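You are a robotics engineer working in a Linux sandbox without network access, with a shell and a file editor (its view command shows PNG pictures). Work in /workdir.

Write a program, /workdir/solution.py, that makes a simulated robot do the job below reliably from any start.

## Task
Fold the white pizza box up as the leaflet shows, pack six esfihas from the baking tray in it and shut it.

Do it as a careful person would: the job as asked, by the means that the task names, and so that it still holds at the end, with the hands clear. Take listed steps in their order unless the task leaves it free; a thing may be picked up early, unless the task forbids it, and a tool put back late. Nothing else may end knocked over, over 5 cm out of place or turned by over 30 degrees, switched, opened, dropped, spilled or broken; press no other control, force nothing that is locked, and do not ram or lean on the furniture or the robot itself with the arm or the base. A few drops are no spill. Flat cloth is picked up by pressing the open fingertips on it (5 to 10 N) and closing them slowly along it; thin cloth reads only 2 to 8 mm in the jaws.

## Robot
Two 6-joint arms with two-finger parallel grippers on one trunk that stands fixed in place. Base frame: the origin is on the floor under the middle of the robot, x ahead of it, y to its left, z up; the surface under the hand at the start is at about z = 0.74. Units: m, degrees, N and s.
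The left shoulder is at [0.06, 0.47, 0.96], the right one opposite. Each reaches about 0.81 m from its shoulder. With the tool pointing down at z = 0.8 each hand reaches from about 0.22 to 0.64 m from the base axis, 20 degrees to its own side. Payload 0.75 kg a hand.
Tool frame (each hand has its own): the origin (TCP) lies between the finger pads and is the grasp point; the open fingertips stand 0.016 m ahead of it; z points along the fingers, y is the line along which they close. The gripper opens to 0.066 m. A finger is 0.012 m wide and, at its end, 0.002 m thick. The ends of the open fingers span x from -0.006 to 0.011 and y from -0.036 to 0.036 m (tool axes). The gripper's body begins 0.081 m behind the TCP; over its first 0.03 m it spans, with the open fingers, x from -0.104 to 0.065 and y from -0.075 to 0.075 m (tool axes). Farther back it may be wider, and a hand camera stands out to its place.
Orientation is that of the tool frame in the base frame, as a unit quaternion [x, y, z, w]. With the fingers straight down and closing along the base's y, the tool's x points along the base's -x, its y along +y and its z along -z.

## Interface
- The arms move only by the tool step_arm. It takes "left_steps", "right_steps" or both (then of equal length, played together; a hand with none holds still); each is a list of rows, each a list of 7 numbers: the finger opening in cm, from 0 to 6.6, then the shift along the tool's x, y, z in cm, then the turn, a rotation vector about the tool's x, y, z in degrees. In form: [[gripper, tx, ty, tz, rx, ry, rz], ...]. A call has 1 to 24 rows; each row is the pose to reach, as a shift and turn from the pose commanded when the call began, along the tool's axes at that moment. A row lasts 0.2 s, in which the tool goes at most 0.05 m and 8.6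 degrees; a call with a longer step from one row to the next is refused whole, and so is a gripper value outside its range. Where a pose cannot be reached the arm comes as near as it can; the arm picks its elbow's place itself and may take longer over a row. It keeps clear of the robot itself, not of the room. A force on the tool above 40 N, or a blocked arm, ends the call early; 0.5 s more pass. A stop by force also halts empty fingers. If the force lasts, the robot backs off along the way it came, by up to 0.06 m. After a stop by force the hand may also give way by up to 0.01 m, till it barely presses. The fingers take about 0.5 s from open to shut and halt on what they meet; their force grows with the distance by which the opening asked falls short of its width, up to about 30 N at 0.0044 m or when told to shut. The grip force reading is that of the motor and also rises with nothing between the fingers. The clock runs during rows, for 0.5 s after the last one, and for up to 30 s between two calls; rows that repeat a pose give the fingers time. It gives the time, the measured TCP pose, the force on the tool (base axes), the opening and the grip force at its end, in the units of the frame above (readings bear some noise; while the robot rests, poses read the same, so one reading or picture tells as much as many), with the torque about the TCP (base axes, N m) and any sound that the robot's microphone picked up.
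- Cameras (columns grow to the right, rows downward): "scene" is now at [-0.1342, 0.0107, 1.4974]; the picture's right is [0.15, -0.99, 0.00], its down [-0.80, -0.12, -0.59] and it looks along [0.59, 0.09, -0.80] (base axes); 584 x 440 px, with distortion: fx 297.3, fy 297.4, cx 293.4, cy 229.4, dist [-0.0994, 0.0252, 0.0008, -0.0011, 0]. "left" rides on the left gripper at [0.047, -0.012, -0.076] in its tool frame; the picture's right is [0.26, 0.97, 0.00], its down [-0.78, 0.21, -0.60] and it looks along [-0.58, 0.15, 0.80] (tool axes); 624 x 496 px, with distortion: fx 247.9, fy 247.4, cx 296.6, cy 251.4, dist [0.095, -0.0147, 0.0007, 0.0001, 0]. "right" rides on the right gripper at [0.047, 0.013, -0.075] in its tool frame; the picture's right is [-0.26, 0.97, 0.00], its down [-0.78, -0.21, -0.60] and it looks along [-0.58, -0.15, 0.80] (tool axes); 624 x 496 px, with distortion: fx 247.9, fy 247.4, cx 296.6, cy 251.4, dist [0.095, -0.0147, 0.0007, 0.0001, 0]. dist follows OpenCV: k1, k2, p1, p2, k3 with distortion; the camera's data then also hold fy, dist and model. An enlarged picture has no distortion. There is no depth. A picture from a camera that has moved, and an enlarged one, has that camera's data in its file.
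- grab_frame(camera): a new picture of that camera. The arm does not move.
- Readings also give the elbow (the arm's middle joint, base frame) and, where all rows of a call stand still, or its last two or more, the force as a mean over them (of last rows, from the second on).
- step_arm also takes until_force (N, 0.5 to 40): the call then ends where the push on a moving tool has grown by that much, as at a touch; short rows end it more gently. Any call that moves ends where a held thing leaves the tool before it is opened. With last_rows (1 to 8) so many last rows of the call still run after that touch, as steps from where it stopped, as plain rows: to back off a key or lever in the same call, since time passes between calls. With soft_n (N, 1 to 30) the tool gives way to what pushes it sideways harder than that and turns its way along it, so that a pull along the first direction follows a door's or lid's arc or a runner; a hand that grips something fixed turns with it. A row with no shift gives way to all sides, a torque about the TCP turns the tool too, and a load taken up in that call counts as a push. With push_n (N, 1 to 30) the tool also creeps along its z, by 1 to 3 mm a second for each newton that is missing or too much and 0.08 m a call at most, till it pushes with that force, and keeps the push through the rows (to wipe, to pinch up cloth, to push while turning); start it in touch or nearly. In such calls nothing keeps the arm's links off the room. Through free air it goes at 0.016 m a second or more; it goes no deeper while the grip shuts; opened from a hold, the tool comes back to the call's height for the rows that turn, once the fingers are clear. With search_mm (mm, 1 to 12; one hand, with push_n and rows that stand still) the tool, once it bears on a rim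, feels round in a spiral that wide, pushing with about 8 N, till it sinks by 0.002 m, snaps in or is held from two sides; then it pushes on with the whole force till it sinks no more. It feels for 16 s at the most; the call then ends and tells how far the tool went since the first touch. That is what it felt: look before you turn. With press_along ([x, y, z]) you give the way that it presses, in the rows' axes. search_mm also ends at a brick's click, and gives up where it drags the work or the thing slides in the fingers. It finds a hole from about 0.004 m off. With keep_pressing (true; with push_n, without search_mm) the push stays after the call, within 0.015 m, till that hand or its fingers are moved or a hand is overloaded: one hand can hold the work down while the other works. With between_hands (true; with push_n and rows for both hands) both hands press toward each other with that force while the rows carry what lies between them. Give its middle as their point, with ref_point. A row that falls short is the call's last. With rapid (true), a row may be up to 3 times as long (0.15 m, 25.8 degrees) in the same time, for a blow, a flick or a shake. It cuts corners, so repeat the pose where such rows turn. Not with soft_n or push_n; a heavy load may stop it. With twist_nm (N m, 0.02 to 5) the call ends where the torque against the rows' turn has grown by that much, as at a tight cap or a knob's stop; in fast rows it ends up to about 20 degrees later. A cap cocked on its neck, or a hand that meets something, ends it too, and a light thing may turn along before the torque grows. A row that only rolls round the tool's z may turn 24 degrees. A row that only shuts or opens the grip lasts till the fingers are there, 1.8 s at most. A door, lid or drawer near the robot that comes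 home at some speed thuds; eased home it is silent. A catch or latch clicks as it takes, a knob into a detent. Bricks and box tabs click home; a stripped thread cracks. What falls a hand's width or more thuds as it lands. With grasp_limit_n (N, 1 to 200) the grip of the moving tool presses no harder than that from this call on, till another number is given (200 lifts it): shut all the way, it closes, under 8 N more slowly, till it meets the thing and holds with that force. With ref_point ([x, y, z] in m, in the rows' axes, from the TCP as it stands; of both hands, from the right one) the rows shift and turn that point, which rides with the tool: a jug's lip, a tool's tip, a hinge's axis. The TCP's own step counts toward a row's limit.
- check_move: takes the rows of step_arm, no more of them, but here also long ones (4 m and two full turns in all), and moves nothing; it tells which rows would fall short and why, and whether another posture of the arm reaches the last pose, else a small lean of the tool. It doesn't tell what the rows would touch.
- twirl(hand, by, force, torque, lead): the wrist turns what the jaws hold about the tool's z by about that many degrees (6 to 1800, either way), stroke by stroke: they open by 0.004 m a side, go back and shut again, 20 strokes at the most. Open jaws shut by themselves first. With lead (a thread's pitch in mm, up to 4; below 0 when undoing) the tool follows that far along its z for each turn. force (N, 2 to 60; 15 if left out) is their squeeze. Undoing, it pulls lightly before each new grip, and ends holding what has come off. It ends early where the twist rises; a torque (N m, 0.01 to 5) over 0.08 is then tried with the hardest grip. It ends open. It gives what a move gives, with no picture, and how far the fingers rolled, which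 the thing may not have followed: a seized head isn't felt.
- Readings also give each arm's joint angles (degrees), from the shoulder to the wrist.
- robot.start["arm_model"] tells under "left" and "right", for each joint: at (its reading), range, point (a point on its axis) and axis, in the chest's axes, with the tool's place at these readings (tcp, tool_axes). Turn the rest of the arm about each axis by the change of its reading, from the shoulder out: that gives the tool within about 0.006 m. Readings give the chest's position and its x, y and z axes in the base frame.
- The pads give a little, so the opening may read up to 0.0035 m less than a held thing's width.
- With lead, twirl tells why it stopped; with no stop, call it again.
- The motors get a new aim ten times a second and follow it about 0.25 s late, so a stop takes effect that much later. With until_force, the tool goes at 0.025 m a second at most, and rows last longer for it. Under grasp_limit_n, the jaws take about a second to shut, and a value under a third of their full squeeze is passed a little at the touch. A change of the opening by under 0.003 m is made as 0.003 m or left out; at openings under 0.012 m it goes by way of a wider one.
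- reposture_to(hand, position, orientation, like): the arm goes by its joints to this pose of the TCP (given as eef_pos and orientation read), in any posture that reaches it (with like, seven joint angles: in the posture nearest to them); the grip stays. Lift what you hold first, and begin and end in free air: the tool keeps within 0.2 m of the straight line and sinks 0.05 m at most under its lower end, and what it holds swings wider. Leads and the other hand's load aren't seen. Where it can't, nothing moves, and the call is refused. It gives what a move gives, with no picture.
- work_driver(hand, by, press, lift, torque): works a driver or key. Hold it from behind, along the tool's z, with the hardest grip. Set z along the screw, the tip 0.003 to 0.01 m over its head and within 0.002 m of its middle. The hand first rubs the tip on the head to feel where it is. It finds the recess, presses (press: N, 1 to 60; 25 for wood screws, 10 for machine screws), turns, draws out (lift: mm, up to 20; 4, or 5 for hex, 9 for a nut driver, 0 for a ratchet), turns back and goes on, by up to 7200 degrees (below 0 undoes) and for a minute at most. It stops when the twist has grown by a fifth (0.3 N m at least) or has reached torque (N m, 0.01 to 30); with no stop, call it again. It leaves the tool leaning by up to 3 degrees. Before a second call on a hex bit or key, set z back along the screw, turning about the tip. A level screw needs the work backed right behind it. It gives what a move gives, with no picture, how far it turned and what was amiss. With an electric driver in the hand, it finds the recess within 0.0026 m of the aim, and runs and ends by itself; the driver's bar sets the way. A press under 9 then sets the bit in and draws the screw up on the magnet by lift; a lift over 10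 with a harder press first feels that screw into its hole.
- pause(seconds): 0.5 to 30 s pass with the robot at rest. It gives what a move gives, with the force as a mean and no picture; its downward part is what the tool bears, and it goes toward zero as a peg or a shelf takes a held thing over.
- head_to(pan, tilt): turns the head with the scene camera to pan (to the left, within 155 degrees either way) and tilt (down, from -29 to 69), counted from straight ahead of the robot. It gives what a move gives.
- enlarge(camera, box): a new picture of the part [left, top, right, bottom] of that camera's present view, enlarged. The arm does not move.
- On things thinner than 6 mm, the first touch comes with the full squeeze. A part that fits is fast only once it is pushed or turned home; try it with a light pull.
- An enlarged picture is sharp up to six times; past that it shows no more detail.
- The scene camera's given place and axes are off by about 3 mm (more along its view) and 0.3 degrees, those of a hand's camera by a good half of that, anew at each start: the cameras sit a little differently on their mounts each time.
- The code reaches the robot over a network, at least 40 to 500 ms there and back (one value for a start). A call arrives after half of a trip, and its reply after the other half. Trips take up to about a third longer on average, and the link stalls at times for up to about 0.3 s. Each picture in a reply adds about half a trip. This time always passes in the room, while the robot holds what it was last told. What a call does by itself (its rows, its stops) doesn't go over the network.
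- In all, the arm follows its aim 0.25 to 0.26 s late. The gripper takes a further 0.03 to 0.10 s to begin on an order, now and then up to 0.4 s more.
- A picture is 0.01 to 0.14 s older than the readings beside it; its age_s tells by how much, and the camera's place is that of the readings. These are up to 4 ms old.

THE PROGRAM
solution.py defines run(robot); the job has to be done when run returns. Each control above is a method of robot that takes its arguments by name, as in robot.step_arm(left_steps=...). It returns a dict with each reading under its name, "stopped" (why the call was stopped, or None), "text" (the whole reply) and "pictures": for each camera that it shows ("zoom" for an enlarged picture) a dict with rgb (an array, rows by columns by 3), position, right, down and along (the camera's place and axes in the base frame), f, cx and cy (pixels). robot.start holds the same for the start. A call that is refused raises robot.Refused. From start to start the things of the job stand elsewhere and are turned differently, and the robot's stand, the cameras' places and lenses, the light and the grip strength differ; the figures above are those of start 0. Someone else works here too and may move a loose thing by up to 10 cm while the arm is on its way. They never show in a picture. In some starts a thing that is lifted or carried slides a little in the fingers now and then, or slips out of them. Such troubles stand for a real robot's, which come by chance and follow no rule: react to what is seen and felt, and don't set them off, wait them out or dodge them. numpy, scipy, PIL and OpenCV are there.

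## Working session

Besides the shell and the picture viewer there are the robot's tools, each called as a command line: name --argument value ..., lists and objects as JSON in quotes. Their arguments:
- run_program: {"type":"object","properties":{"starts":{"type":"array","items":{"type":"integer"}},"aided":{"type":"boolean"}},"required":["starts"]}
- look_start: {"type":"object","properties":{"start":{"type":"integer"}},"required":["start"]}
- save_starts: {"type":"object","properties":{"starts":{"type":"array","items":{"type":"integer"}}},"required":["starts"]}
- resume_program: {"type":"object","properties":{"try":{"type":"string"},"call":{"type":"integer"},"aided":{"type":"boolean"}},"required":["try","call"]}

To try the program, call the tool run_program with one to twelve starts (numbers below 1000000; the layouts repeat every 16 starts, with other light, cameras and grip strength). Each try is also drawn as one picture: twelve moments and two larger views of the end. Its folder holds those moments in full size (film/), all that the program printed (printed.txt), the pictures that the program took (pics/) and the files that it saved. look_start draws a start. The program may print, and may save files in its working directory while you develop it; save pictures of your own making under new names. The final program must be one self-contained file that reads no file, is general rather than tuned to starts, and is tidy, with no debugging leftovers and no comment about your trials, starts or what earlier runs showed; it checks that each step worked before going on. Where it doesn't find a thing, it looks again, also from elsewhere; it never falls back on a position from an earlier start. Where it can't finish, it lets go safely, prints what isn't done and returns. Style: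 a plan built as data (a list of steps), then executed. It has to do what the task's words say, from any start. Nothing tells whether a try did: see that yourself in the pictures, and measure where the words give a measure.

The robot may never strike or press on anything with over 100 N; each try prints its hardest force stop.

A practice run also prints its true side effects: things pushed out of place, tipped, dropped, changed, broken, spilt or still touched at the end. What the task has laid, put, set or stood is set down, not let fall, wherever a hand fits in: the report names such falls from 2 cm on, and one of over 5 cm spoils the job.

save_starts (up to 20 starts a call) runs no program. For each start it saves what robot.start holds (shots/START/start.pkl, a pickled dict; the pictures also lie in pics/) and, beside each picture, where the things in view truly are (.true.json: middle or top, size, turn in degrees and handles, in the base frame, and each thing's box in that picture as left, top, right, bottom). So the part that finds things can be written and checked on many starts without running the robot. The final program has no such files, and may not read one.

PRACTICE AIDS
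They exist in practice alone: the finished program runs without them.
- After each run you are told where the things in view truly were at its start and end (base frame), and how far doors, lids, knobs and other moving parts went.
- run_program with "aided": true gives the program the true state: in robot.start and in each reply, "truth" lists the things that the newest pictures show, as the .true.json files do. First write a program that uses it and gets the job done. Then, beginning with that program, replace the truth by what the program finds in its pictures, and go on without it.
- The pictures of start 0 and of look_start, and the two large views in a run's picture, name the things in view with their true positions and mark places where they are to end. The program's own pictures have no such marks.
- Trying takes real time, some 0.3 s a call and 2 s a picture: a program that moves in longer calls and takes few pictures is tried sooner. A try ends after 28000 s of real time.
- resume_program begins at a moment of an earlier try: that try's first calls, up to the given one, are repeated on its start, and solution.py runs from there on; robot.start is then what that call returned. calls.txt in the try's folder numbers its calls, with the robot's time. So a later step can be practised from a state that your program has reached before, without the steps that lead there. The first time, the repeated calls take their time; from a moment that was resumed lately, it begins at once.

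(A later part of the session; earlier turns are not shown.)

```bash
cd /workdir/src; cat d_arm.py e_room.py
```

```text
# ---------------------------------------------------------------- the arms

SHOULDER = {'left': np.array([60.0, 470, 960]), 'right': np.array([60.0, -470, 960])}
SIGNS = {'left': np.array([-1.0, 1, 1, -1, 1, -1]), 'right': np.ones(6)}
UPPER_ARM, FOREARM, HAND = np.array([59.55, 0, 300]), 300.0, 199.7
LOWEST, HIGHEST = np.array([-175, -104, 22, -175, -105, -175]), np.array([175, 63, 165, 175, 120, 175])
STIFFNESS = np.array([43.0, 230, 220, 70, 35, 10])  # N m / rad
LIKELY_ERROR = np.array([2, 1.5, 1.5, 3, 3, 3, 8, 8, 4, 2, 2, 2, 0.3, 0.3, 0.3])
PARKED = np.array([-15.0, -40, 125, 0, 45, 0])
TIP, CAMERA, OPEN = np.array([3, 0, 13.5]), np.array([47.0, 0, -76]), 66.0
SIGHT = about(1, -14)[:, 2]  # from the camera, through the part of its picture that the fingers leave free
HULL = np.array([(x, side * y, z) for side in (1, -1) for x, y, z in (
    (0, 36, 13), (0, 75, -81), (0, 75, -111), (-104, 30, -90), (65, 22, -76), (28, 28, -200), (-28, 28, -200))]) - TIP
# Wrist postures: bent down, bent up, or with the whole arm in one upright plane.
BENT, FLIPPED, PLANAR = 1, -1, 0


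class Pose(namedtuple('Pose', 'point axes grip', defaults=[None])):
    """The point between the fingertips, the tool's axes and the opening."""

    def above(self, height):
        return self._replace(point=self.point + height * UP)


def forward(side, joints):
    """TCP and tool axes, and a point and the axis of each joint."""
    angles = np.moveaxis(joints * SIGNS[side], -1, 0)
    R, point, pivots, hinges = np.eye(3), SHOULDER[side], [], []
    links = {1: UPPER_ARM, 2: UP * FOREARM, 5: UP * HAND}
    for k, axis in enumerate((2, 1, 1, 2, 1, 2)):
        R = R @ about(axis, angles[k])
        pivots.append(point)
        hinges.append(R[..., axis] * SIGNS[side][k])
        point = point + R @ links.get(k, np.zeros(3))
    return point, R, np.stack(np.broadcast_arrays(*pivots), -2), np.stack(hinges, -2)


def bearing(v):
    return np.degrees(np.arctan2(v[..., 1], v[..., 0]))


def arccos(x):
    return np.degrees(np.arccos(np.clip(x, -1, 1)))


def inverse(side, tcp, axes, posture):
    """Joint angles for a tool pose; out of reach, those of the stretched arm."""
    wrist = tcp - axes[..., 2] * HAND - SHOULDER[side]
    waist, reach, upper = bearing(wrist), np.linalg.norm(wrist, axis=-1), np.linalg.norm(UPPER_ARM)
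    slope, crook = arccos(wrist[..., 2] / reach), arccos(UPPER_ARM[2] / upper)
    shoulder = slope - crook - arccos((upper ** 2 + reach ** 2 - FOREARM ** 2) / (2 * upper * reach))
    fore = slope + arccos((FOREARM ** 2 + reach ** 2 - upper ** 2) / (2 * FOREARM * reach))
    M = about(1, -fore) @ about(2, -waist) @ axes
    if posture == PLANAR:
        hand = 0 * waist, bearing(M[..., [2, 0], 2]), 0 * waist
    else:
        hand = (bearing(posture * M[..., 2]), posture * arccos(M[..., 2, 2]),
                bearing(posture * M[..., 2, :] * [-1, 1, 1]))
    return np.stack([waist, shoulder, fore - shoulder, *hand], -1) * SIGNS[side]


def sag_and_friction(side, joints):
    """How far each joint sags under the arm's weight, and how far it trails a move."""
    _, R, pivots, hinges = forward(side, joints)
    shoulder, elbow, wrist = pivots[[0, 2, 3]]
    load = np.zeros(6)
    for centre, mass, last in ((0.35 * shoulder + 0.65 * elbow, 0.8, 1), ((elbow + wrist) / 2, 0.95, 2),
                               (wrist + 90 * R[:, 2], 0.75, 5)):
        load += mass * 9.81e-3 * (np.cross(centre - pivots, -UP) * hinges).sum(1) * (np.arange(6) <= last)
    return (load * [0, 0.155, 0.145, 0.5, 0.8, 0],
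            [0.33, 0.1, 0.43, 0.12, 0.13, 0.3] + abs(load) * [0, 0.08, 0, 0, 0.07, 0])


def stack(poses):
    return np.array([p.point for p in poses]), np.array([p.axes for p in poses])


def hull_of(points, axes):
    return points[..., None, :] + HULL @ np.swapaxes(axes, -1, -2)


class Arm:
    """One arm, commanded in true poses: it allows for its measured errors, sag, friction and softness."""

    def __init__(self, cell, side):
        self.cell, self.side = cell, side
        self.error = np.zeros(15)  # joint offsets, shoulder shift, camera shift and turn
        self.measured, self.posture, self.drift = False, BENT, np.zeros(6)
        self.sent, self.grip, self.goal = self.joints(), self.width, self.pose()

    def read(self, name):
        return self.cell.reply[self.side + '_' + name]

    @property
    def width(self):
        return 1000 * self.read('gripper_width')

    def joints(self):
        """The joint readings, made finer by the pose reading."""
        rough = np.delete(self.read('joint angles'), 2)
        fine = inverse(self.side, 1000 * np.array(self.read('eef_pos')),
                       Rotation.from_quat(self.read('orientation')).as_matrix(), BENT if rough[4] >= 0 else FLIPPED)
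        return fine if abs(fine - rough).max() < 0.5 else rough

    def pose(self, joints=None):
        tcp, axes = forward(self.side, (self.joints() if joints is None else joints) + self.error[:6])[:2]
        return Pose(tcp + axes @ TIP + self.error[6:9], axes)

    def solve(self, points, axes, posture):
        points = points - self.error[6:9]
        if posture == PLANAR:
            axes = about(2, bearing(points - SHOULDER[self.side])) @ about(1, arccos(axes[..., 2, 2]))
        return inverse(self.side, points - axes @ TIP, axes, posture) - self.error[:6]

    def slanted(self, point, tilt, grip=None):
        """The planar pose with the fingers tilted away from the shoulder."""
        azimuth = bearing(point - self.error[6:9] - SHOULDER[self.side])
        return Pose(point, about(2, azimuth) @ about(1, 180 - tilt), grip)

    def margin(self, points, axes, posture):
        """The least room along a path: degrees to the joints' limits, millimetres to things around."""
        joints = np.unwrap(self.solve(points, axes, posture), period=360, axis=-2)
        room = np.minimum(joints - LOWEST, HIGHEST - joints).min(-1)
        if posture != PLANAR:
            room = np.minimum(room, abs(joints[..., 4]) - 12)
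        return np.minimum(room, self.clearance(points, axes)).min(-1)

    def clearance(self, points, axes):
        """The hand's room from the robot's own platform and shoulder, and from the things around."""
        hull = hull_of(points, axes)
        x, y, z = np.moveaxis(hull - self.error[6:9] - SHOULDER[self.side], -1, 0)
        robot = np.minimum(np.maximum(x - 128, z + 65), np.hypot(x, y) - 115)
        return np.minimum(robot, self.cell.room.for_hand(hull)).min(-1)

    def resync(self):
        """After a stop the command is the pose that the arm had then; it has sagged from there since."""
        self.sent = self.joints() - 0.8 * sag_and_friction(self.side, self.joints())[0]

    def send(self, aims, grips, **options):
        """Play joint aims and openings as rows."""
        rows, joints, grip = [], self.sent, self.grip
        for aim, opening in zip(aims, grips):
            (p0, R0), (p1, R1) = forward(self.side, joints)[:2], forward(self.side, aim)[:2]
            count = int(max(np.linalg.norm(p1 - p0) / 44, np.linalg.norm(turn_of(R0.T @ R1)) / 8)) + 1
            rows += [[joints + (aim - joints) * k / count, grip + (opening - grip) * k / count]
                     for k in range(1, count + 1)]
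            joints, grip = aim, opening
        # The gripper makes no change under 3 mm, so small ones are gathered.
        grip, last, way = self.grip, 0, 0
        for index, row in enumerate(rows):
            if abs(row[1] - grip) > 3.05:
                grip, last, way = row[1], index, np.sign(row[1] - grip)
            row[1] = grip
        if (grips[-1] - grip) * way > 0:
            for row in rows[last:]:
                row[1] = grips[-1]
        while rows:
            p0, R0 = forward(self.side, self.sent)[:2]
            played = []
            for joints, grip in rows[:24]:
                p, R = forward(self.side, joints)[:2]
                played.append(np.r_[np.clip(grip, 0, OPEN) / 10, (p - p0) @ R0 / 10, turn_of(R0.T @ R)].tolist())
            reply = self.cell.call('step_arm', **{self.side + '_steps': played}, **options)
            stop = reply['stopped'] or ('out of reach' if 'out of reach' in reply['text'] else '')
            count = int(re.search(r'row (\d+)', stop + ' row 24').group(1))
            self.sent, self.grip = rows[:count][-1]
            rows = rows[count:] or rows[-1:] * bool(stop)
            if stop:
                for arm in (self.cell.left, self.cell.right) if 'force' in stop else [self]:
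                    arm.resync()
                if 'left the tool' in stop:
                    return self.send(*zip(*rows), **options)
                self.goal = self.pose()
                raise Retry(stop)

    def path(self, poses, push=0.0, step=12, swing=5, **options):
        """Follow poses in straight lines, pushing down (or along a vector) with that many newtons."""
        force = -UP * push if np.isscalar(push) else push
        point, axes, grip = self.goal.point, self.goal.axes, self.grip
        targets, grips = [], [grip]
        for pose in poses:
            spin, opening = turn_of(axes.T @ pose.axes), grip if pose.grip is None else pose.grip
            count = int(max(np.linalg.norm(pose.point - point) / step, np.linalg.norm(spin) / swing, 1e-3) + 0.999)
            for t in np.arange(1, count + 1) / count:
                targets.append(self.solve(point + (pose.point - point) * t, axes @ turn(spin * t), self.posture))
                grips.append(grip + (opening - grip) * t)
            point, axes, grip = pose.point, pose.axes, opening
        before, aims = self.joints(), []
        if abs(np.diff([before] + targets, axis=0)).max() > 60 or min(q[2] for q in targets) < 14:
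            raise Retry('out of reach')
        for target in targets:
            sag, friction = sag_and_friction(self.side, target)
            tcp, R, pivots, hinges = forward(self.side, target)
            give = np.degrees(np.cross(tcp + R @ TIP - pivots, force) * hinges).sum(1) / 1000 / STIFFNESS
            self.drift = np.clip(self.drift + 2 * np.clip((target - before) / 0.08, -1, 1), -1, 1)
            if not aims:
                aims.append(before - sag + 0.8 * friction * self.drift + give)
            aims.append(target - sag + friction * self.drift + give)
            before = target
        self.goal = Pose(point, axes)
        self.send(aims, grips, **options)

    def move(self, point, push=0.0, **options):
        self.path([Pose(point, self.goal.axes)], push, **options)

    def press_on(self, poses, push, **options):
        """Follow poses with a firm push, eased where the force comes near a stop; returns the push that is left."""
        for first in range(0, len(poses), 3):
            push -= np.clip(np.linalg.norm(self.read('force')) - 25, 0, push / 2)
            self.path(poses[first:first + 3], push, **options)
        return push

    def bear(self, push):
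        """Press from where the hand stands, with no joint about to slip either way."""
        self.goal, self.drift = self.pose(), np.zeros(6)
        self.path([self.goal], push)

    def fingers(self, opening, **options):
        self.send([self.sent], [opening], **options)

    def settle(self):
        """Take up what is left between the hand and its goal."""
        for _ in range(3):
            if np.linalg.norm(self.pose().point - self.goal.point) < 1:
                return
            target = self.solve(self.goal.point, self.goal.axes, self.posture)
            miss, (sag, friction) = target - self.joints(), sag_and_friction(self.side, target)
            way = np.sign(miss) * (abs(miss) > 0.05)
            aim = np.where(way * self.drift > 0.9, self.sent + miss, target - sag + friction * way)
            self.drift = np.where(way == 0, self.drift, way)
            self.send([np.where(way == 0, self.sent, aim)], [self.grip])

    def touch(self, pose, push):
        """Come down on a surface; returns how much higher it lies than the pose."""
        self.path([pose.above(8)])
        self.settle()
        self.move(pose.point - 4 * UP, push, step=4)
        higher = self.pose().point[2] - pose.point[2] - 1
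        self.goal = Pose(pose.point + higher * UP, pose.axes)
        return higher

    def raised(self, joints, height):
        """These joints with the shoulder swung back until the hand is above that height."""
        tries = joints - np.outer(np.arange(0, 60, 1.5), [0, 1, 0, 0, 0, 0])
        lowest = hull_of(*self.pose(tries)[:2])[..., 2].min(-1)
        return tries[np.minimum(lowest, TABLE + height).argmax()]

    def swing_to(self, joints, grip=None):
        """Go by the joints through free air, as near as the arm can come."""
        self.goal, self.drift = self.pose(joints), np.zeros(6)
        if abs(joints - self.joints()).max() > 1.5 or grip is not None and abs(grip - self.grip) > 3:
            try:
                self.send([joints - sag_and_friction(self.side, joints)[0]], [self.grip if grip is None else grip],
                          grasp_limit_n=200)
            except Retry as stop:
                if str(stop) != 'out of reach':
                    raise

    def reposture(self, start, end, depth=0):
        aim = end - sag_and_friction(self.side, end)[0]
        tcp, axes = forward(self.side, aim)[:2]
        try:
            reply = self.cell.call('reposture_to', hand=self.side, position=(tcp / 1000).tolist(),
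                                   orientation=Rotation.from_matrix(axes).as_quat().tolist(),
                                   like=np.insert(aim, 2, 0).tolist())
        except Retry:
            if depth > 2:
                raise
            self.reposture(start, (start + end) / 2, depth + 1)
            return self.reposture((start + end) / 2, end, depth + 1)
        self.sent = aim
        if reply['stopped']:
            self.resync()
            raise Retry(reply['stopped'])

    def travel(self, target, grip=None):
        """Open the fingers, rise clear of everything, cross over and come down on these joint angles."""
        if self.grip < OPEN - 4:
            self.fingers(OPEN)
        ceiling = self.cell.ceiling()
        for height in ceiling + np.array([40, 110, 190, 270]):
            start, end = self.raised(self.joints(), height), self.raised(target, height)
            points, axes = self.pose(np.linspace(start, end, 16))[:2]
            if hull_of(points, axes)[..., 2].min() > TABLE + ceiling + 15 and self.clearance(points, axes).min() > 0:
                break
        self.swing_to(start)
        self.reposture(start, end)
        self.swing_to(target, grip)

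    def go(self, pose, posture):
        self.posture = posture
        self.travel(self.solve(pose.point, pose.axes, posture), pose.grip)

    def park(self):
        if abs(self.joints() - PARKED).max() > 5:
            self.travel(PARKED, OPEN)

    def let_go(self):
        """Open the fingers till nothing presses on them, and draw them out."""
        self.goal = self.pose()
        if self.goal.point[2] < TABLE + 80:
            for opening in steps(min(self.width, OPEN - 1), OPEN, 16):
                self.fingers(opening)
                if self.read('gripper_force') < 1:
                    break
            self.move(self.goal.point + 10 * UP - 45 * self.goal.axes[:, 2], grasp_limit_n=200)

    def view(self):
        joints, picture = self.joints(), self.cell.robot.grab_frame(camera=self.side)['pictures'][self.side]
        view = View(picture, self.cell.room, 1.5, lambda *stated: self.camera(joints, stated, self.error))
        view.joints = joints
        return view

    def camera(self, joints, stated, error):
        """Where a camera that is stated to be there truly is, if the arm has these errors."""
        (p0, R0), (p1, R1) = (forward(self.side, joints + k * error[:6])[:2] for k in (0, 1))
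        return (p1 + error[6:9] + R1 @ ((stated[0] - p0) @ R0 + error[9:12]),
                R1 @ turn(error[12:]) @ R0.T @ stated[1])

    def viewpoints(self, target, distance, tilts):
        """Poses and postures that have the target in sight."""
        lowest = TABLE + self.cell.ceiling()
        for azimuth, tilt, posture in product(range(0, 360, 30), tilts, (BENT, FLIPPED)):
            axes = about(2, azimuth) @ about(1, 180 - tilt)
            point = target + axes @ (TIP - CAMERA - distance * SIGHT)
            if (point[2] > lowest and self.clearance(point, axes) > 20
                    and self.margin(point[None], axes[None], posture) > 3):
                yield Pose(point, axes, OPEN), posture

    def fit(self, views, touched=None):
        """Fit the arm's errors to aligned pictures and to its joints on touching the card; returns the worst miss."""
        def misses(error):
            cameras = [self.camera(view.joints, view.stated, error) for view in views]
            return np.array([view.firmness @ np.r_[eye - view.eye, turn_of(axes @ view.axes.T)]
                             for view, (eye, axes) in zip(views, cameras)])

        def residuals(error):
            self.error = error
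            height = 0 if touched is None else self.pose(touched).point[2] - TABLE - CARD - 1
            return np.r_[misses(error).ravel(), error / LIKELY_ERROR, height / 0.5]

        self.error = least_squares(residuals, self.error, x_scale=LIKELY_ERROR, ftol=1e-4).x
        return np.linalg.norm(misses(self.error), axis=1).max()


# ---------------------------------------------------------------- the room

GRID = np.stack(np.meshgrid(np.arange(0, 1000, 5.0), np.arange(-700, 1200, 5.0), [TABLE], indexing='ij'), -1)[:, :, 0]


def distance_from(mask):
    """Distance from a region of the grid, below zero inside it."""
    return 5 * (ndimage.distance_transform_edt(~mask) - ndimage.distance_transform_edt(mask))


def convex(mask):
    corners = cv2.convexHull(np.argwhere(mask)[:, ::-1].astype(np.int32))
    return cv2.fillConvexPoly(np.zeros(mask.shape, np.uint8), corners, 1) > 0


def main_part(mask, weights):
    """The connected part of a mask that holds the most weight."""
    labels, count = ndimage.label(mask)
    totals = ndimage.sum(weights, labels, range(1, count + 1))
    if not np.any(totals):
        raise Retry('the table, the leaflet or the tray is not seen')
    return labels == 1 + np.argmax(totals)


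class Room:
    """How far each spot on the table's level is from the table's edge, the leaflet and the tray."""

    def __init__(self):
        self.edge = self.tray = np.full(GRID.shape[:2], 999.0)
        self.leaflet = 520 - GRID[..., 0]

    def survey(self, view, box, esfihas):
        pixels = view.project(GRID)
        light, brown = view.sample(view.light, pixels), view.sample(view.brown, pixels)
        card = box.shows(view.eye, (GRID - view.eye).reshape(-1, 3)).reshape(light.shape) != BROWN
        card = ndimage.binary_dilation(card, iterations=3)
        bare = ndimage.binary_opening((brown > 0.18) | card, iterations=3)
        bare, table = main_part(bare, card), np.zeros_like(bare)
        (x0, x1), (y0, y1) = (
            (int(np.percentile(part.argmax(0), 40)), len(part) - int(np.percentile(part[::-1].argmax(0), 40)))
            for part in (bare[:, bare.sum(0) > 30], bare.T[:, bare.sum(1) > 60]))
        table[x0:x1, y0:y1] = True
        things = ndimage.binary_opening(table & ~((brown > 0.18) | card), iterations=2)
        food = np.zeros_like(table)
        for esfiha in esfihas:
            food |= np.linalg.norm((GRID - esfiha)[..., :2], axis=-1) < 45
        self.edge = -distance_from(table) - 10
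        self.tray = distance_from(convex(main_part(things & (distance_from(food) < 60) | food, food)))
        self.leaflet = distance_from(convex(main_part(things & (self.tray > 0), (light > 0.55) & (self.edge > 0))))

    @staticmethod
    def at(field, points):
        index = np.clip(np.round((points - GRID[0, 0])[..., :2] / 5).astype(int), 0, np.array(field.shape) - 1)
        return field[index[..., 0], index[..., 1]]

    def is_bare(self, points):
        return np.min([self.at(field, points) for field in (self.edge, self.leaflet, self.tray)], 0) > 0

    def for_hand(self, points):
        """How far points of a hand are from the leaflet and, where they are low, from the table's edge."""
        height = points[..., 2] - TABLE
        leaflet = np.maximum(self.at(self.leaflet, points) + 0.6 * height - 15, height - 290)
        return np.minimum(leaflet, np.maximum(self.at(self.edge, points), 3 * (height - 8)))

    def for_box(self, box, places, rises=False):
        """The box's room at each of these places; what lies low and stays so fits under the robot's platform."""
        def placed(points):
            return np.c_[places[:, :2], 0 * places[:, 0]][:, None] + points @ about(2, -places[:, 2])

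        outline = box.to_box(box.rim())[::12]
        rim, middles = placed(outline), placed(np.array([(0, 0, 0), (0, 250, 0)], float))
        platform = rim[..., 0] - np.where((outline[:, 2] > 50) | rises, 187, 105)
        clear = np.minimum.reduce([self.at(self.leaflet, rim) - 10, self.at(self.tray, rim) - 5, platform])
        return np.minimum(clear.min(-1), (self.at(self.edge, middles) - [45, 10]).min(-1))
```

```bash
cd /workdir/src; cat f_cell.py
```

```text
# ---------------------------------------------------------------- looking and making room

PLACES = np.array(list(product(range(250, 521, 10), range(-40, 641, 20), range(-50, 51, 5))), float)


class Cell:
    """The robot's arms, and what is known of the room and the box."""

    def __init__(self, robot):
        self.robot, self.reply, self.clicks, self.locked = robot, robot.start, 0, False
        self.room, self.box, self.scene = Room(), None, None
        self.packed, self.outside, self.vacated = [], [], []  # esfihas in the box and elsewhere, spots on the tray
        self.focus, self.outcomes = None, []  # the crease being worked, and the angles that this may leave
        self.stride = 14.5  # of the right fingertips from the front wall's face onto its top; it allows for their slips
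        self.left, self.right = Arm(self, 'left'), Arm(self, 'right')

    def call(self, control, **arguments):
        try:
            self.reply = getattr(self.robot, control)(**arguments)
        except self.robot.Refused as refusal:
            raise Retry(str(refusal))
        self.clicks += len(re.findall(r'\bclick\b', self.reply['text']))
        return self.reply

    def ceiling(self):
        """The height above which a hand is clear of the box."""
        return max(90, self.extent()[:, 2].max() - TABLE + 15) if self.box else 90

    def overview(self):
        """A picture of the whole table, with both arms out of the way."""
        self.right.park()
        self.left.park()
        self.call('head_to', pan=15, tilt=50)
        self.scene = View(self.robot.grab_frame(camera='scene')['pictures']['scene'], self.room)
        return self.scene

    def close_up(self, points):
        """An enlarged picture of these points and what lies round them, from where the head took its overview."""
        pixels = self.scene.project(points)
        part = np.clip([pixels.min(0) - 10, pixels.max(0) + 10], 0, self.scene.light.shape[::-1]).astype(int)
        return View(self.robot.enlarge(camera='scene', box=part.ravel().tolist())['pictures']['zoom'], self.room)

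    def guesses(self):
        """The shapes that the box may have now."""
        return [self.box.bent(outcome) for outcome in self.outcomes + [{}]] if self.box else []

    def extent(self):
        return np.vstack([box.rim() for box in self.guesses()])

    def esfihas_outside(self, view):
        return [e for e in find_esfihas(view, (450, -120), 330) if abs(self.box.to_box(e)[:2]).max() > 110]

    def survey(self):
        """Find the box, the tray and the free part of the table from above."""
        view = self.overview()
        guesses = [Box((400, 220, 0), box.angles) for box in self.guesses()] or [Box((400, 220, 0))]
        fit = max((Fit([view], box).searched(260, 45, 12).refined(FIXED, (5, 3, 2)) for box in guesses), key=Fit.merit)
        expect(fit.agreement() > 0.45, 'the box is not seen')
        self.box = Fit([self.close_up(fit.box.rim())], fit.box).refined(FIXED, (12, 8, 5, 3, 2)).box
        esfihas = self.esfihas_outside(view)
        if len(esfihas) > 3:
            self.room.survey(view, self.box, esfihas)

    def measure(self, arm, count):
        """Measure an arm's errors from pictures of the box, taken in postures as unlike as can be."""
        choices = [choice for spot in product((-90, 90), (-120, 120, 320), [0])
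                   for choice in arm.viewpoints(self.box.to_world(spot), 230, (-25, 0, 20, 40))]
        expect(len(choices) >= count, 'the hand cannot get a view of the box')
        joints = np.array([arm.solve(pose.point, pose.axes, posture) for pose, posture in choices])
        joints *= [3, 3, 2, 0.6, 1, 0.6]
        nearest, views = -np.linalg.norm(joints - np.median(joints, 0), axis=1), []
        arm.error[:] = 0
        for index in range(count + 3):
            pick = nearest.argmax()
            distance = np.linalg.norm(joints - joints[pick], axis=1)
            nearest = np.minimum(nearest, distance) if index else distance
            arm.go(*choices[pick])
            view = arm.view()
            if align_camera(view, self.box):
                views.append(view)
                expect(arm.fit(views) < 8, 'the box has moved')
            if len(views) == count:
                return views
        raise Retry('the box is not seen')

    def start(self):
        """Find the box, and measure the left arm by pictures of it and a touch on it."""
        self.survey()
        arm, views = self.left, self.measure(self.left, 8)
        spots = [Pose(self.box.to_world((u, v, CARD)), about(2, azimuth) @ about(1, 180), 40)
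                 for u, v, azimuth in product((0, -60, 60), (0, 60), (0, -45))]
        spot = max(spots, key=lambda pose: min(12, arm.margin(*stack([pose]), BENT)))
        arm.go(spot.above(40), BENT)
        arm.touch(spot, 2)
        arm.fit(views, touched=arm.joints())
        arm.path([spot.above(40)])
        arm.measured = True

    def peer(self, arm, target, sight, distance):
        """A picture from the viewpoint that looks at the target most nearly along this line of sight."""
        def cost(choice):
            pose, posture = choice
            line = unit(target - pose.point - pose.axes @ (CAMERA - TIP))
            travel = abs(arm.solve(pose.point, pose.axes, posture) - arm.joints()).max()
            return travel / 10 + arccos(line @ sight) + arccos(line @ pose.axes @ SIGHT) / 2

        inward = unit((SHOULDER[arm.side] - target) * [1, 1, 0])
        choices = [choice for inset in (0, 60, 120)
                   for choice in arm.viewpoints(target + inset * inward, distance, (-25, -5, 15, 35))]
        expect(choices, 'the hand cannot get a view')
        arm.go(*min(choices, key=cost))
        return arm.view()

    def look(self):
        """Match the box anew to pictures from the head and the left hand, two if a crease has been worked."""
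        spot, out = (self.focus.spot * [1, 1, 0], self.focus.out) if self.focus else (0 * UP, np.array([0.0, -1, 0]))
        self.right.park()
        for attempt in range(3):
            views = [self.peer(self.left, self.box.to_world(spot + 10 * UP), -cs(slant) @ [UP, self.box.axes @ out],
                               self.ceiling() + 140 + 40 * attempt)
                     for slant in ((25, -35) if self.outcomes or attempt else (0,))]
            box = locate([self.close_up(self.extent())] + views, self.box, self.outcomes)
            if box:
                self.box, self.focus, self.outcomes = box, None, []
                return
            if attempt:
                self.survey()
        raise Retry('the box is not seen')

    def take_stock(self):
        """Match the box anew, and see from above which esfihas lie in it and which do not."""
        self.look()
        self.outside = self.esfihas_outside(self.overview())
        close = self.close_up(self.box.to_world(list(product((-120, 120), (-120, 220), (0, 45)))))
        fit = Fit([close], self.box).refined(FIXED, (12, 8, 5, 3))
        expect(fit.agreement() > 0.45, 'the box is not seen')
        seen = [fit.box.to_box(e)[:2] for e in find_esfihas(fit.views[0], fit.box.origin, 140)]
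        self.packed = [e for e in seen if abs(e).max() < 100]

    def check_lid(self):
        """Match the box anew from above, where all of a raised lid is in sight."""
        self.overview()
        box = locate([self.close_up(self.extent())], self.box, self.outcomes)
        if box:
            self.box, self.outcomes = box, []
        else:
            self.look()

    def confirm(self, arm):
        """Whether the head and this hand, from where it is, see the box as it was; they make its place finer."""
        box = locate([self.close_up(self.extent()), arm.view()], self.box, [])
        if box and box.is_like(self.box):
            self.box = Box(box.place, self.box.angles)
            return True
        return False

    def approach(self, crease, hover, posture, outcomes):
        """Bring the left hand over its work, and make sure from there that the box is still as it was."""
        self.left.go(hover(), posture)
        if not self.confirm(self.left):
            before, self.focus = self.box, crease
            self.look()
            expect(self.box.is_like(before), 'the box has moved')
            self.left.go(hover(), posture)
        self.focus, self.outcomes = crease if outcomes else None, outcomes

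    def margins(self, arm, poses, posture, places):
        """The room that the arm would have for these poses with the box at each of these places."""
        points, axes = stack(poses)
        spin = about(2, places[:, 2] - self.box.place[2])
        points = (points - self.box.origin) @ np.swapaxes(spin, 1, 2) + TABLE * UP
        return arm.margin(points + np.c_[places[:, :2], 0 * places[:, 0]][:, None], spin[:, None] @ axes, posture)

    def room_for(self, paths, places):
        """The left arm's room at each of these places for the best of these paths, in its better posture."""
        return np.max([self.margins(self.left, path, p, places) for path in paths for p in (BENT, FLIPPED)], 0)

    def here(self):
        return self.box.place[None]

    def free_places(self):
        return PLACES[self.room.for_box(self.box, PLACES) > 0]

    def require(self, room_at):
        """Raise Misplaced if a move has too little room here, by this function of places, and the box can be moved."""
        here = room_at(self.here())[0]
        if here < 1:
            places = self.free_places()
            there = room_at(places)
            shift = there.max() > here + 4 and plan_move(self, places, there)
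            if shift:
                raise Misplaced(*shift)
            expect(here > -10, 'the box cannot be moved')

    def choose(self, options, poses):
        """The option and posture that leave the left arm most room for its poses."""
        pairs = list(product(options, (BENT, FLIPPED)))
        rooms = [self.margins(self.left, poses(option), posture, self.here())[0] for option, posture in pairs]
        return pairs[np.argmax(np.minimum(rooms, 12) - 0.2 * np.arange(len(pairs)))]

    def begin(self, options, poses, outcomes, movable=True, rises=False):
        """Choose among creases for a move with these poses, and bring the hand to the first pose."""
        if movable:
            self.require(lambda places: np.minimum(self.room_for(map(poses, options), places),
                                                   self.room.for_box(self.box, places, rises) + 25 * (not rises)))
        crease, posture = self.choose(options, poses)
        self.approach(crease, lambda: poses(crease)[0], posture, outcomes)
        return crease
```

```bash
cd /workdir/src; cat i_pack.py; cat p_plan.py
```

```text
# ---------------------------------------------------------------- packing and shutting

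SLOTS = np.array([(32, 63), (-44, 63), (44, 3), (-32, 3), (32, -57), (-44, -57)], float)  # from the lid's end
STEEPEST = 28  # the tilt beyond which the hand's camera would meet a wall
SHUT, AJAR = {'back wall': 87, 'lid': 93, 'flap': 86}, {'back wall': 49, 'lid': 48}
CARRYING = {'right': PLANAR, 'left': BENT}

Carry = namedtuple('Carry', 'arm source target tilt')


def outside_by(box, points):
    """How far points lie outside the box's walls."""
    return (abs(box.to_box(points)[..., :2]) - (SIDE_U, EAR_V)).max(-1)


def round_esfiha(arm, point, tilt, height, grip=None):
    """The pose with the pads over an esfiha at this point, and the fingertips that high above the table."""
    box, point = arm.cell.box, np.r_[point[:2], TABLE + height + 4 * cs(tilt)[1]]
    azimuth = bearing(point - arm.error[6:9] - SHOULDER[arm.side])
    if arm.side == 'left':
        # In the box there is room for the fingers only beside the rows.
        azimuth += (box.place[2] - 80 - azimuth) * np.interp(outside_by(box, point), (0, 60), (1, 0))
    axes = about(2, azimuth) @ about(1, 180 - tilt)
    return Pose(point + 8 * axes[:, 2] * [1, 1, 0], axes, grip)


def carrying(arm, source, target, tilt):
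    """Poses between two points, low over the tray and the base and higher over the walls."""
    points = np.linspace(source, target, int(np.linalg.norm(target - source) / 20) + 2)
    heights = np.interp(abs(outside_by(arm.cell.box, points)), (50, 80), (60, 36))
    return [round_esfiha(arm, point, tilt, height) for point, height in zip(points, heights)]


def plan_carry(arm, source, target):
    """The carry between these points with the least tilt of the hand, if the arm reaches both."""
    for tilt in range(4, STEEPEST + 1, 4):
        poses = ([round_esfiha(arm, source, tilt, height) for height in (75, 0)] + carrying(arm, source, target, tilt)
                 + [round_esfiha(arm, target, tilt, 0)])
        if arm.margin(*stack(poses), CARRYING[arm.side]) > (0 if tilt == STEEPEST else 4):
            return Carry(arm, source, target, tilt)


def on_wall_top(cell, tilt, miss=0):
    """The pose with the lower corner of the right hand's shut fingertips on the front wall."""
    pose = cell.right.slanted(cell.box.to_world((0, -104, 46)), tilt)
    return pose._replace(point=pose.point - 5.5 * pose.axes[:, 0] + miss)


def behind_lid(box, back, lid, distance=None, off=3):
    """The pose with both fingertips on the lid's outside, or that far off it, for these angles of its creases.

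    Toward the end they slide away from the hinge and so drag the back wall upright: else the wings land on the ears.
    """
    along, (cos, sin) = cs(back + lid), cs(np.interp(back + lid, (90, 180), (50, 41)))
    distance = distance or np.interp(back + lid, (90, 122, 158, 166), (185, 55, 92, 101))
    v, z = (WALL_V, CARD / 2) + BACK * cs(back) + distance * along + off * along[::-1] * [1, -1]
    return Pose(box.to_world((0, v, max(z, 8))), box.axes @ frame((0, -sin, -cos), np.array([1.0, 0, 0])), 50)


def lid_sweep(box):
    """Poses that raise the back wall, and then bring the lid down till its flap is over the front wall.

    A lying lid is lifted by its end; one that stands ajar is pushed close to its crease.
    """
    back, lid = min(87, box['back wall'] - 3), min(52, box['lid'])
    if back + lid > 75:
        poses = ([behind_lid(box, back, lid, 10, off) for off in (50, 14)]
                 + [behind_lid(box, angle, lid, 10) for angle in steps(back, 90, 11)]
                 + [behind_lid(box, 90, *stage) for stage in ((56, 10), (65, 30), (68, 55), (68, 92))])
    else:
        poses = ([behind_lid(box, back, lid, distance, 14) for distance in (235, 192)]
                 + [behind_lid(box, a, lid, off=np.interp(a, (10, 36), (12, 3))) for a in steps(back, 90, 11)]
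                 + [behind_lid(box, 90, angle) for angle in steps(lid, 68, 9)])
    return [poses[0].above(100)] + poses


def station_room(cell, places, slots):
    """The room at these places for shutting the box, and for the right hand to reach these slots."""
    poses = ([on_wall_top(cell, 35).above(60), on_wall_top(cell, 48), on_wall_top(cell, 27)]
             + [round_esfiha(cell.right, cell.box.to_world((*slot, 0)), STEEPEST, 0) for slot in slots])
    skew = abs(bearing(places[:, :2] - SHOULDER['right'][:2]) - 90 - places[:, 2])
    return np.min([cell.margins(cell.right, poses, PLANAR, places), cell.room.for_box(cell.box, places, rises=True),
                   cell.room_for([lid_sweep(cell.box) + [behind_lid(cell.box, 90, 90)]], places), (30 - skew) / 2], 0)


def require_station(cell):
    """Have the box where it can be shut, and where the right hand reaches as many slots as the tray allows."""
    places = cell.free_places()
    first = next((k for k in (0, 2, 4, 5) if station_room(cell, places, SLOTS[k:]).max() > 3), len(SLOTS))
    cell.require(lambda places: station_room(cell, places, SLOTS[first:]))


def measure_right(cell):
    require_station(cell)
    cell.left.park()
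    cell.measure(cell.right, 6)
    cell.right.measured = True


def slot_of(esfiha):
    """The number of the slot in which an esfiha lies, clear of the others; -1 if there is none."""
    distances = np.linalg.norm(SLOTS - esfiha, axis=1)
    return distances.argmin() if distances.min() < 16 and np.sort(distances)[1] > 50 else -1


def holds(count):
    """A test for that many esfihas in their slots; all six may also lie elsewhere, apart and off the walls."""
    def test(cell):
        spread = (len(cell.packed) == len(SLOTS) and abs(np.array(cell.packed) - (0, 4)).max() < 70
                  and not cKDTree(cell.packed).query_pairs(46))
        return spread or sum(slot_of(esfiha) >= 0 for esfiha in cell.packed) >= count
    return test


def carries(cell):
    """The carries that would help, best first.

    The slots are filled from the lid's end. For one beyond its reach, the right hand passes an
    esfiha to the left by way of a nearer slot or of a free spot on the tray.
    """
    def world(point):
        return cell.box.to_world((*point, 14))

    def can(arm, point):
        return plan_carry(arm, point, point)

    for number, slot in enumerate(SLOTS):
        blocking = [e for e in cell.packed if np.linalg.norm(e - slot) <= 50]
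        astray = [e for e in blocking or cell.packed if slot_of(e) < 0]
        if len(blocking) > len(astray) or len(blocking) > 1:
            continue
        passed = [e for e in cell.packed if slot_of(e) > number and not can(cell.right, world(slot))]
        sources = list(map(world, astray + passed)) + sorted(cell.outside, key=lambda e: -e[1])
        for arm, source in product((cell.right, cell.left), sources[:1] if blocking else sources):
            yield plan_carry(arm, source, world(slot))
    for spot, source in product(cell.vacated, cell.outside):
        if can(cell.left, spot) and min(np.linalg.norm(e - spot) for e in cell.outside) > 65:
            yield plan_carry(cell.right, source, spot)


def come_down(arm, pose, depth):
    """Lower the fingers, or what they hold, lightly on the surface under this pose."""
    arm.path([pose.above(25)])
    arm.settle()
    arm.path([pose.above(10)], step=5)
    expect(arm.pose().point[2] < pose.point[2] + 15, 'something is in the way')
    arm.path([pose.above(-depth)], step=4)


def pick_up(arm, source, tilt):
    """Close the fingers gently round an esfiha; returns where it lies and how high the fingertips are."""
    arm.go(round_esfiha(arm, source, tilt, 75, OPEN), CARRYING[arm.side])
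    arm.path([round_esfiha(arm, source, tilt, 36)])
    seen = [e for e in find_esfihas(arm.view(), source, 70) if np.linalg.norm(e - source) < 25]
    expect(seen, 'the esfiha has moved')
    pose = round_esfiha(arm, seen[0], tilt, 4)
    come_down(arm, pose, 3)
    arm.path([pose.above(arm.pose().point[2] - pose.point[2])])
    arm.fingers(0, grasp_limit_n=3.5)
    expect(42 < arm.width < 58, 'the esfiha is not in the fingers')
    return seen[0], 4 + arm.pose().point[2] - pose.point[2]


def set_down(arm, point, tilt, height):
    come_down(arm, round_esfiha(arm, point, tilt, height), 3)
    arm.fingers(arm.width + 9)
    arm.path([arm.goal.above(70)])


def pack_esfiha(cell):
    """Carry one esfiha and set it down; if something is amiss on the way, put it back."""
    carry = next(filter(None, carries(cell)), None)
    if not carry:
        require_station(cell)
    expect(carry, 'no esfiha is seen within reach')
    arm, source, target, tilt = carry
    source, height = pick_up(arm, source, tilt)
    slot, boxed = cell.box.to_box(target), outside_by(cell.box, target) < 0
    try:
        arm.path(carrying(arm, source, target, tilt), step=25)
        expect(arm.width > 35, 'the esfiha has slipped out')
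        expect(not boxed or cell.confirm(arm), 'the box has moved')
        set_down(arm, cell.box.to_world(slot) if boxed else target, tilt, height)
    except Retry:
        if arm.width > 35:
            arm.path([pose.above(20) for pose in carrying(arm, arm.pose().point, source, tilt)], step=25)
            set_down(arm, source, tilt, height)
        raise
    if cell.room.at(cell.room.tray, source) < -20:
        cell.vacated.append(source)


def footing(cell, tilt, leeway):
    """How far the right fingertips are from their aim on the wall top; a later landing allows for their slip."""
    miss = cell.right.pose().point - on_wall_top(cell, tilt).point
    slip = miss @ cell.box.axes[:, 1]
    cell.stride -= np.clip(slip, -2, 2)
    expect(abs(slip - 0.3) < leeway and abs(miss[2]) < 10, 'the right hand has slipped off the wall top')
    return miss


def hold_front(cell):
    """Press the right fingertips on the front wall; returns how far from their aim they have come to rest."""
    right, inward = cell.right, cell.box.axes[:, 1]

    def off(ahead, height):
        return on_wall_top(cell, 48, ahead * inward + height * UP)

    right.go(on_wall_top(cell, 35).above(60), PLANAR)
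    expect(cell.confirm(right), 'the box has moved')
    right.fingers(0)
    # The wall top is narrow; pushing the box a little puts the wall right at the fingertips.
    abutting = off(-cell.stride, -15)
    right.path([off(-24, 15), off(-24, -15)])
    right.move(abutting.point + 7 * inward, step=3)
    cell.box.place[:2] += inward[:2] * ((right.pose().point - abutting.point) @ inward)
    right.path([off(-19, -13), off(-17, 8)])
    right.touch(off(0, 0), 2)
    right.bear(inward - 10 * UP)
    return footing(cell, 48, 2.7)


def lower_lid(cell, back, angles, push):
    """Bring the lid down through these angles, as far as it goes without force."""
    for angle in angles:
        cell.left.path([behind_lid(cell.box, back, angle)], push, step=6)
        if np.linalg.norm(cell.left.read('force')) > 25:
            break


def guide_flap(cell, miss):
    """Swing the lid over, bend its flap in with the edge of the right fingers, and let it slide down that edge."""
    left, right, inward = cell.left, cell.right, cell.box.axes[:, 1]

    def is_down():
        return left.pose().point[2] < TABLE + 64

    left.path(lid_sweep(cell.box), step=15)
    right.path([on_wall_top(cell, 27, miss)], 2 * inward - 12 * UP)
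    footing(cell, 27, 7)
    lower_lid(cell, 90, (71, 74, 77, 80, 83), -2 * (inward + UP))
    if not is_down():
        # The lid's end may be jammed on the fingers: let the box give way.
        right.bear(0)
    if not is_down():
        # The flap may stand on the wall top: push it off.
        left.bear(6)
        right.move(right.goal.point + 3 * UP)
        right.move(right.goal.point + 8 * inward, 4 * inward, step=3)
    expect(is_down(), 'the flap does not go in')


def shut_lid(cell):
    """The left hand swings the lid shut; the right holds the box and guides the flap."""
    left, right = cell.left, cell.right
    cell.require(lambda places: station_room(cell, places, []))
    left.go(lid_sweep(cell.box)[0], cell.choose([cell.box], lid_sweep)[1])
    miss = hold_front(cell)
    box, inward, cell.outcomes = cell.box, cell.box.axes[:, 1], [SHUT, AJAR]
    try:
        guide_flap(cell, miss)
        last = [([behind_lid(box, 90, 90)], 7), ([behind_lid(box, 90, 90).above(100)], 0)]
    except Retry as reason:
        print('again:', reason)
        left.move(left.goal.point + 15 * UP + 10 * inward)
        last = [([behind_lid(box, *angles, 92, 8) for angles in ((83, 60), (65, 52), (40, 40))], 0)]
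    right.move(right.pose().point + 12 * UP - 14 * inward)
    right.move(right.goal.point + 25 * UP - 110 * inward, step=30)
    for poses, push in last:
        left.path(poses, push)


def press_lid(cell):
    """Press home a lid whose flap is only just in."""
    def poses(box):
        return [behind_lid(box, 86, 78).above(40), behind_lid(box, 86, 94)]

    cell.left.go(poses(cell.box)[0], cell.choose([cell.box], poses)[1])
    expect(cell.confirm(cell.left), 'the box has moved')
    cell.outcomes = [SHUT, AJAR]
    lower_lid(cell, 86, (84, 88, 91, 94), 7)
    cell.left.path([cell.left.goal.above(100)])


# ---------------------------------------------------------------- the plan

Step = namedtuple('Step', 'done move arguments', defaults=[()])
Stage = namedtuple('Stage', 'title steps look', defaults=[Cell.look])
ALLOWANCE = 18  # for one step; its own move costs 3, and moving the box for it 1


def bent(goal):
    """A test for one of these creases having reached its angle."""
    return lambda cell: any(cell.box[name] >= angle for name, angle in goal.items())


def side_steps(which):
    side = which + ' side'
    return [Step(bent({side: 14}), lever_side, [side]),
            Step(bent({side: 32}), pry_side, [side]),
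            Step(bent({side: 60}), bite_side, [side]),
            Step(bent({side: 78}), draw_over, [side, (0, 45, -45), 45, 162])]


def ear_steps(which):
    front, back = which + ' front ear', which + ' back ear'
    return [Step(bent({front: 70}), roll_ear, [front, 148, 36, 18, 85]),
            Step(bent({back: 81}), roll_ear, [back, 162, 40, 22, 95])]


def wing_steps(which):
    wing = which + ' wing'
    return [Step(bent({wing: 45}), bend_tab, [wing, (260, 225, 295), 126, 75]),
            Step(bent({wing: 86}), draw_over, [wing, (260, 225, 295), 38, 173])]


PLAN = [
    Stage('find the box', [Step(lambda cell: cell.left.measured, Cell.start)]),
    Stage('fold the sides up', side_steps('far') + side_steps('near')),
    Stage('fold the four ears in', ear_steps('near') + ear_steps('far')),
    Stage('fold the front wall up and roll it over the ears', [
        Step(bent({'front wall': 9, STRIP: 34}), rock, ['front wall', 44]),
        Step(bent({STRIP: 34}), raise_strip),
        Step(bent({'front wall': 42, STRIP: 85}), raise_wall),
        Step(bent({STRIP: 66}), crease_top),
        Step(bent({'front wall': 82}), fold_strip),
        Step(lambda cell: cell.locked, press_strip)]),
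    Stage('raise the back wall and the lid', [Step(bent({'back wall': 7}), rock, ['back wall', 46])]),
    Stage('fold the wings and the flap in', wing_steps('far') + wing_steps('near')
          + [Step(bent({'flap': 50}), bend_tab, ['flap', [0], 116, 75])]),
    Stage('pack six esfihas', [Step(lambda cell: cell.right.measured, measure_right)]
          + [Step(holds(count), pack_esfiha) for count in range(1, 7)], Cell.take_stock),
    Stage('shut the lid', [Step(bent({LONG: 162}), shut_lid), Step(bent({LONG: 175}), press_lid)], Cell.check_lid),
]


def attempt(cell, step):
    """Make a step's move, or move the box for it; returns what that cost of the step's allowance."""
    try:
        step.move(cell, *step.arguments)
        return 3
    except Misplaced as need:
        move_box(cell, *need.args)
        return 1


def let_go(cell):
    for arm in (cell.right, cell.left):
        with suppress(Retry):
            arm.let_go()


def work(cell, stage):
    """Go on with the first step of a stage that is not done, and look after each move; True once all are done."""
    spent, index, moved = [0] * len(stage.steps), 0, False
    while spent[index] < ALLOWANCE + 6:
        try:
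            if moved and cell.left.measured:
                stage.look(cell)
            pending = [k for k, step in enumerate(stage.steps) if not step.done(cell)]
            if not pending or spent[pending[0]] >= ALLOWANCE:
                return not pending
            index, moved = pending[0], True
            spent[index] += attempt(cell, stage.steps[index])
        except Exception as reason:
            print('again:', reason)
            spent[index] += 2
            let_go(cell)
    return False


def run(robot):
    cell, remaining = Cell(robot), list(PLAN)
    while remaining and work(cell, remaining[0]):
        del remaining[0]
    let_go(cell)
    for arm in (cell.right, cell.left):
        with suppress(Retry):
            arm.park()
    print('not done: ' + '; '.join(stage.title for stage in remaining) if remaining else 'the box is packed and shut')
```

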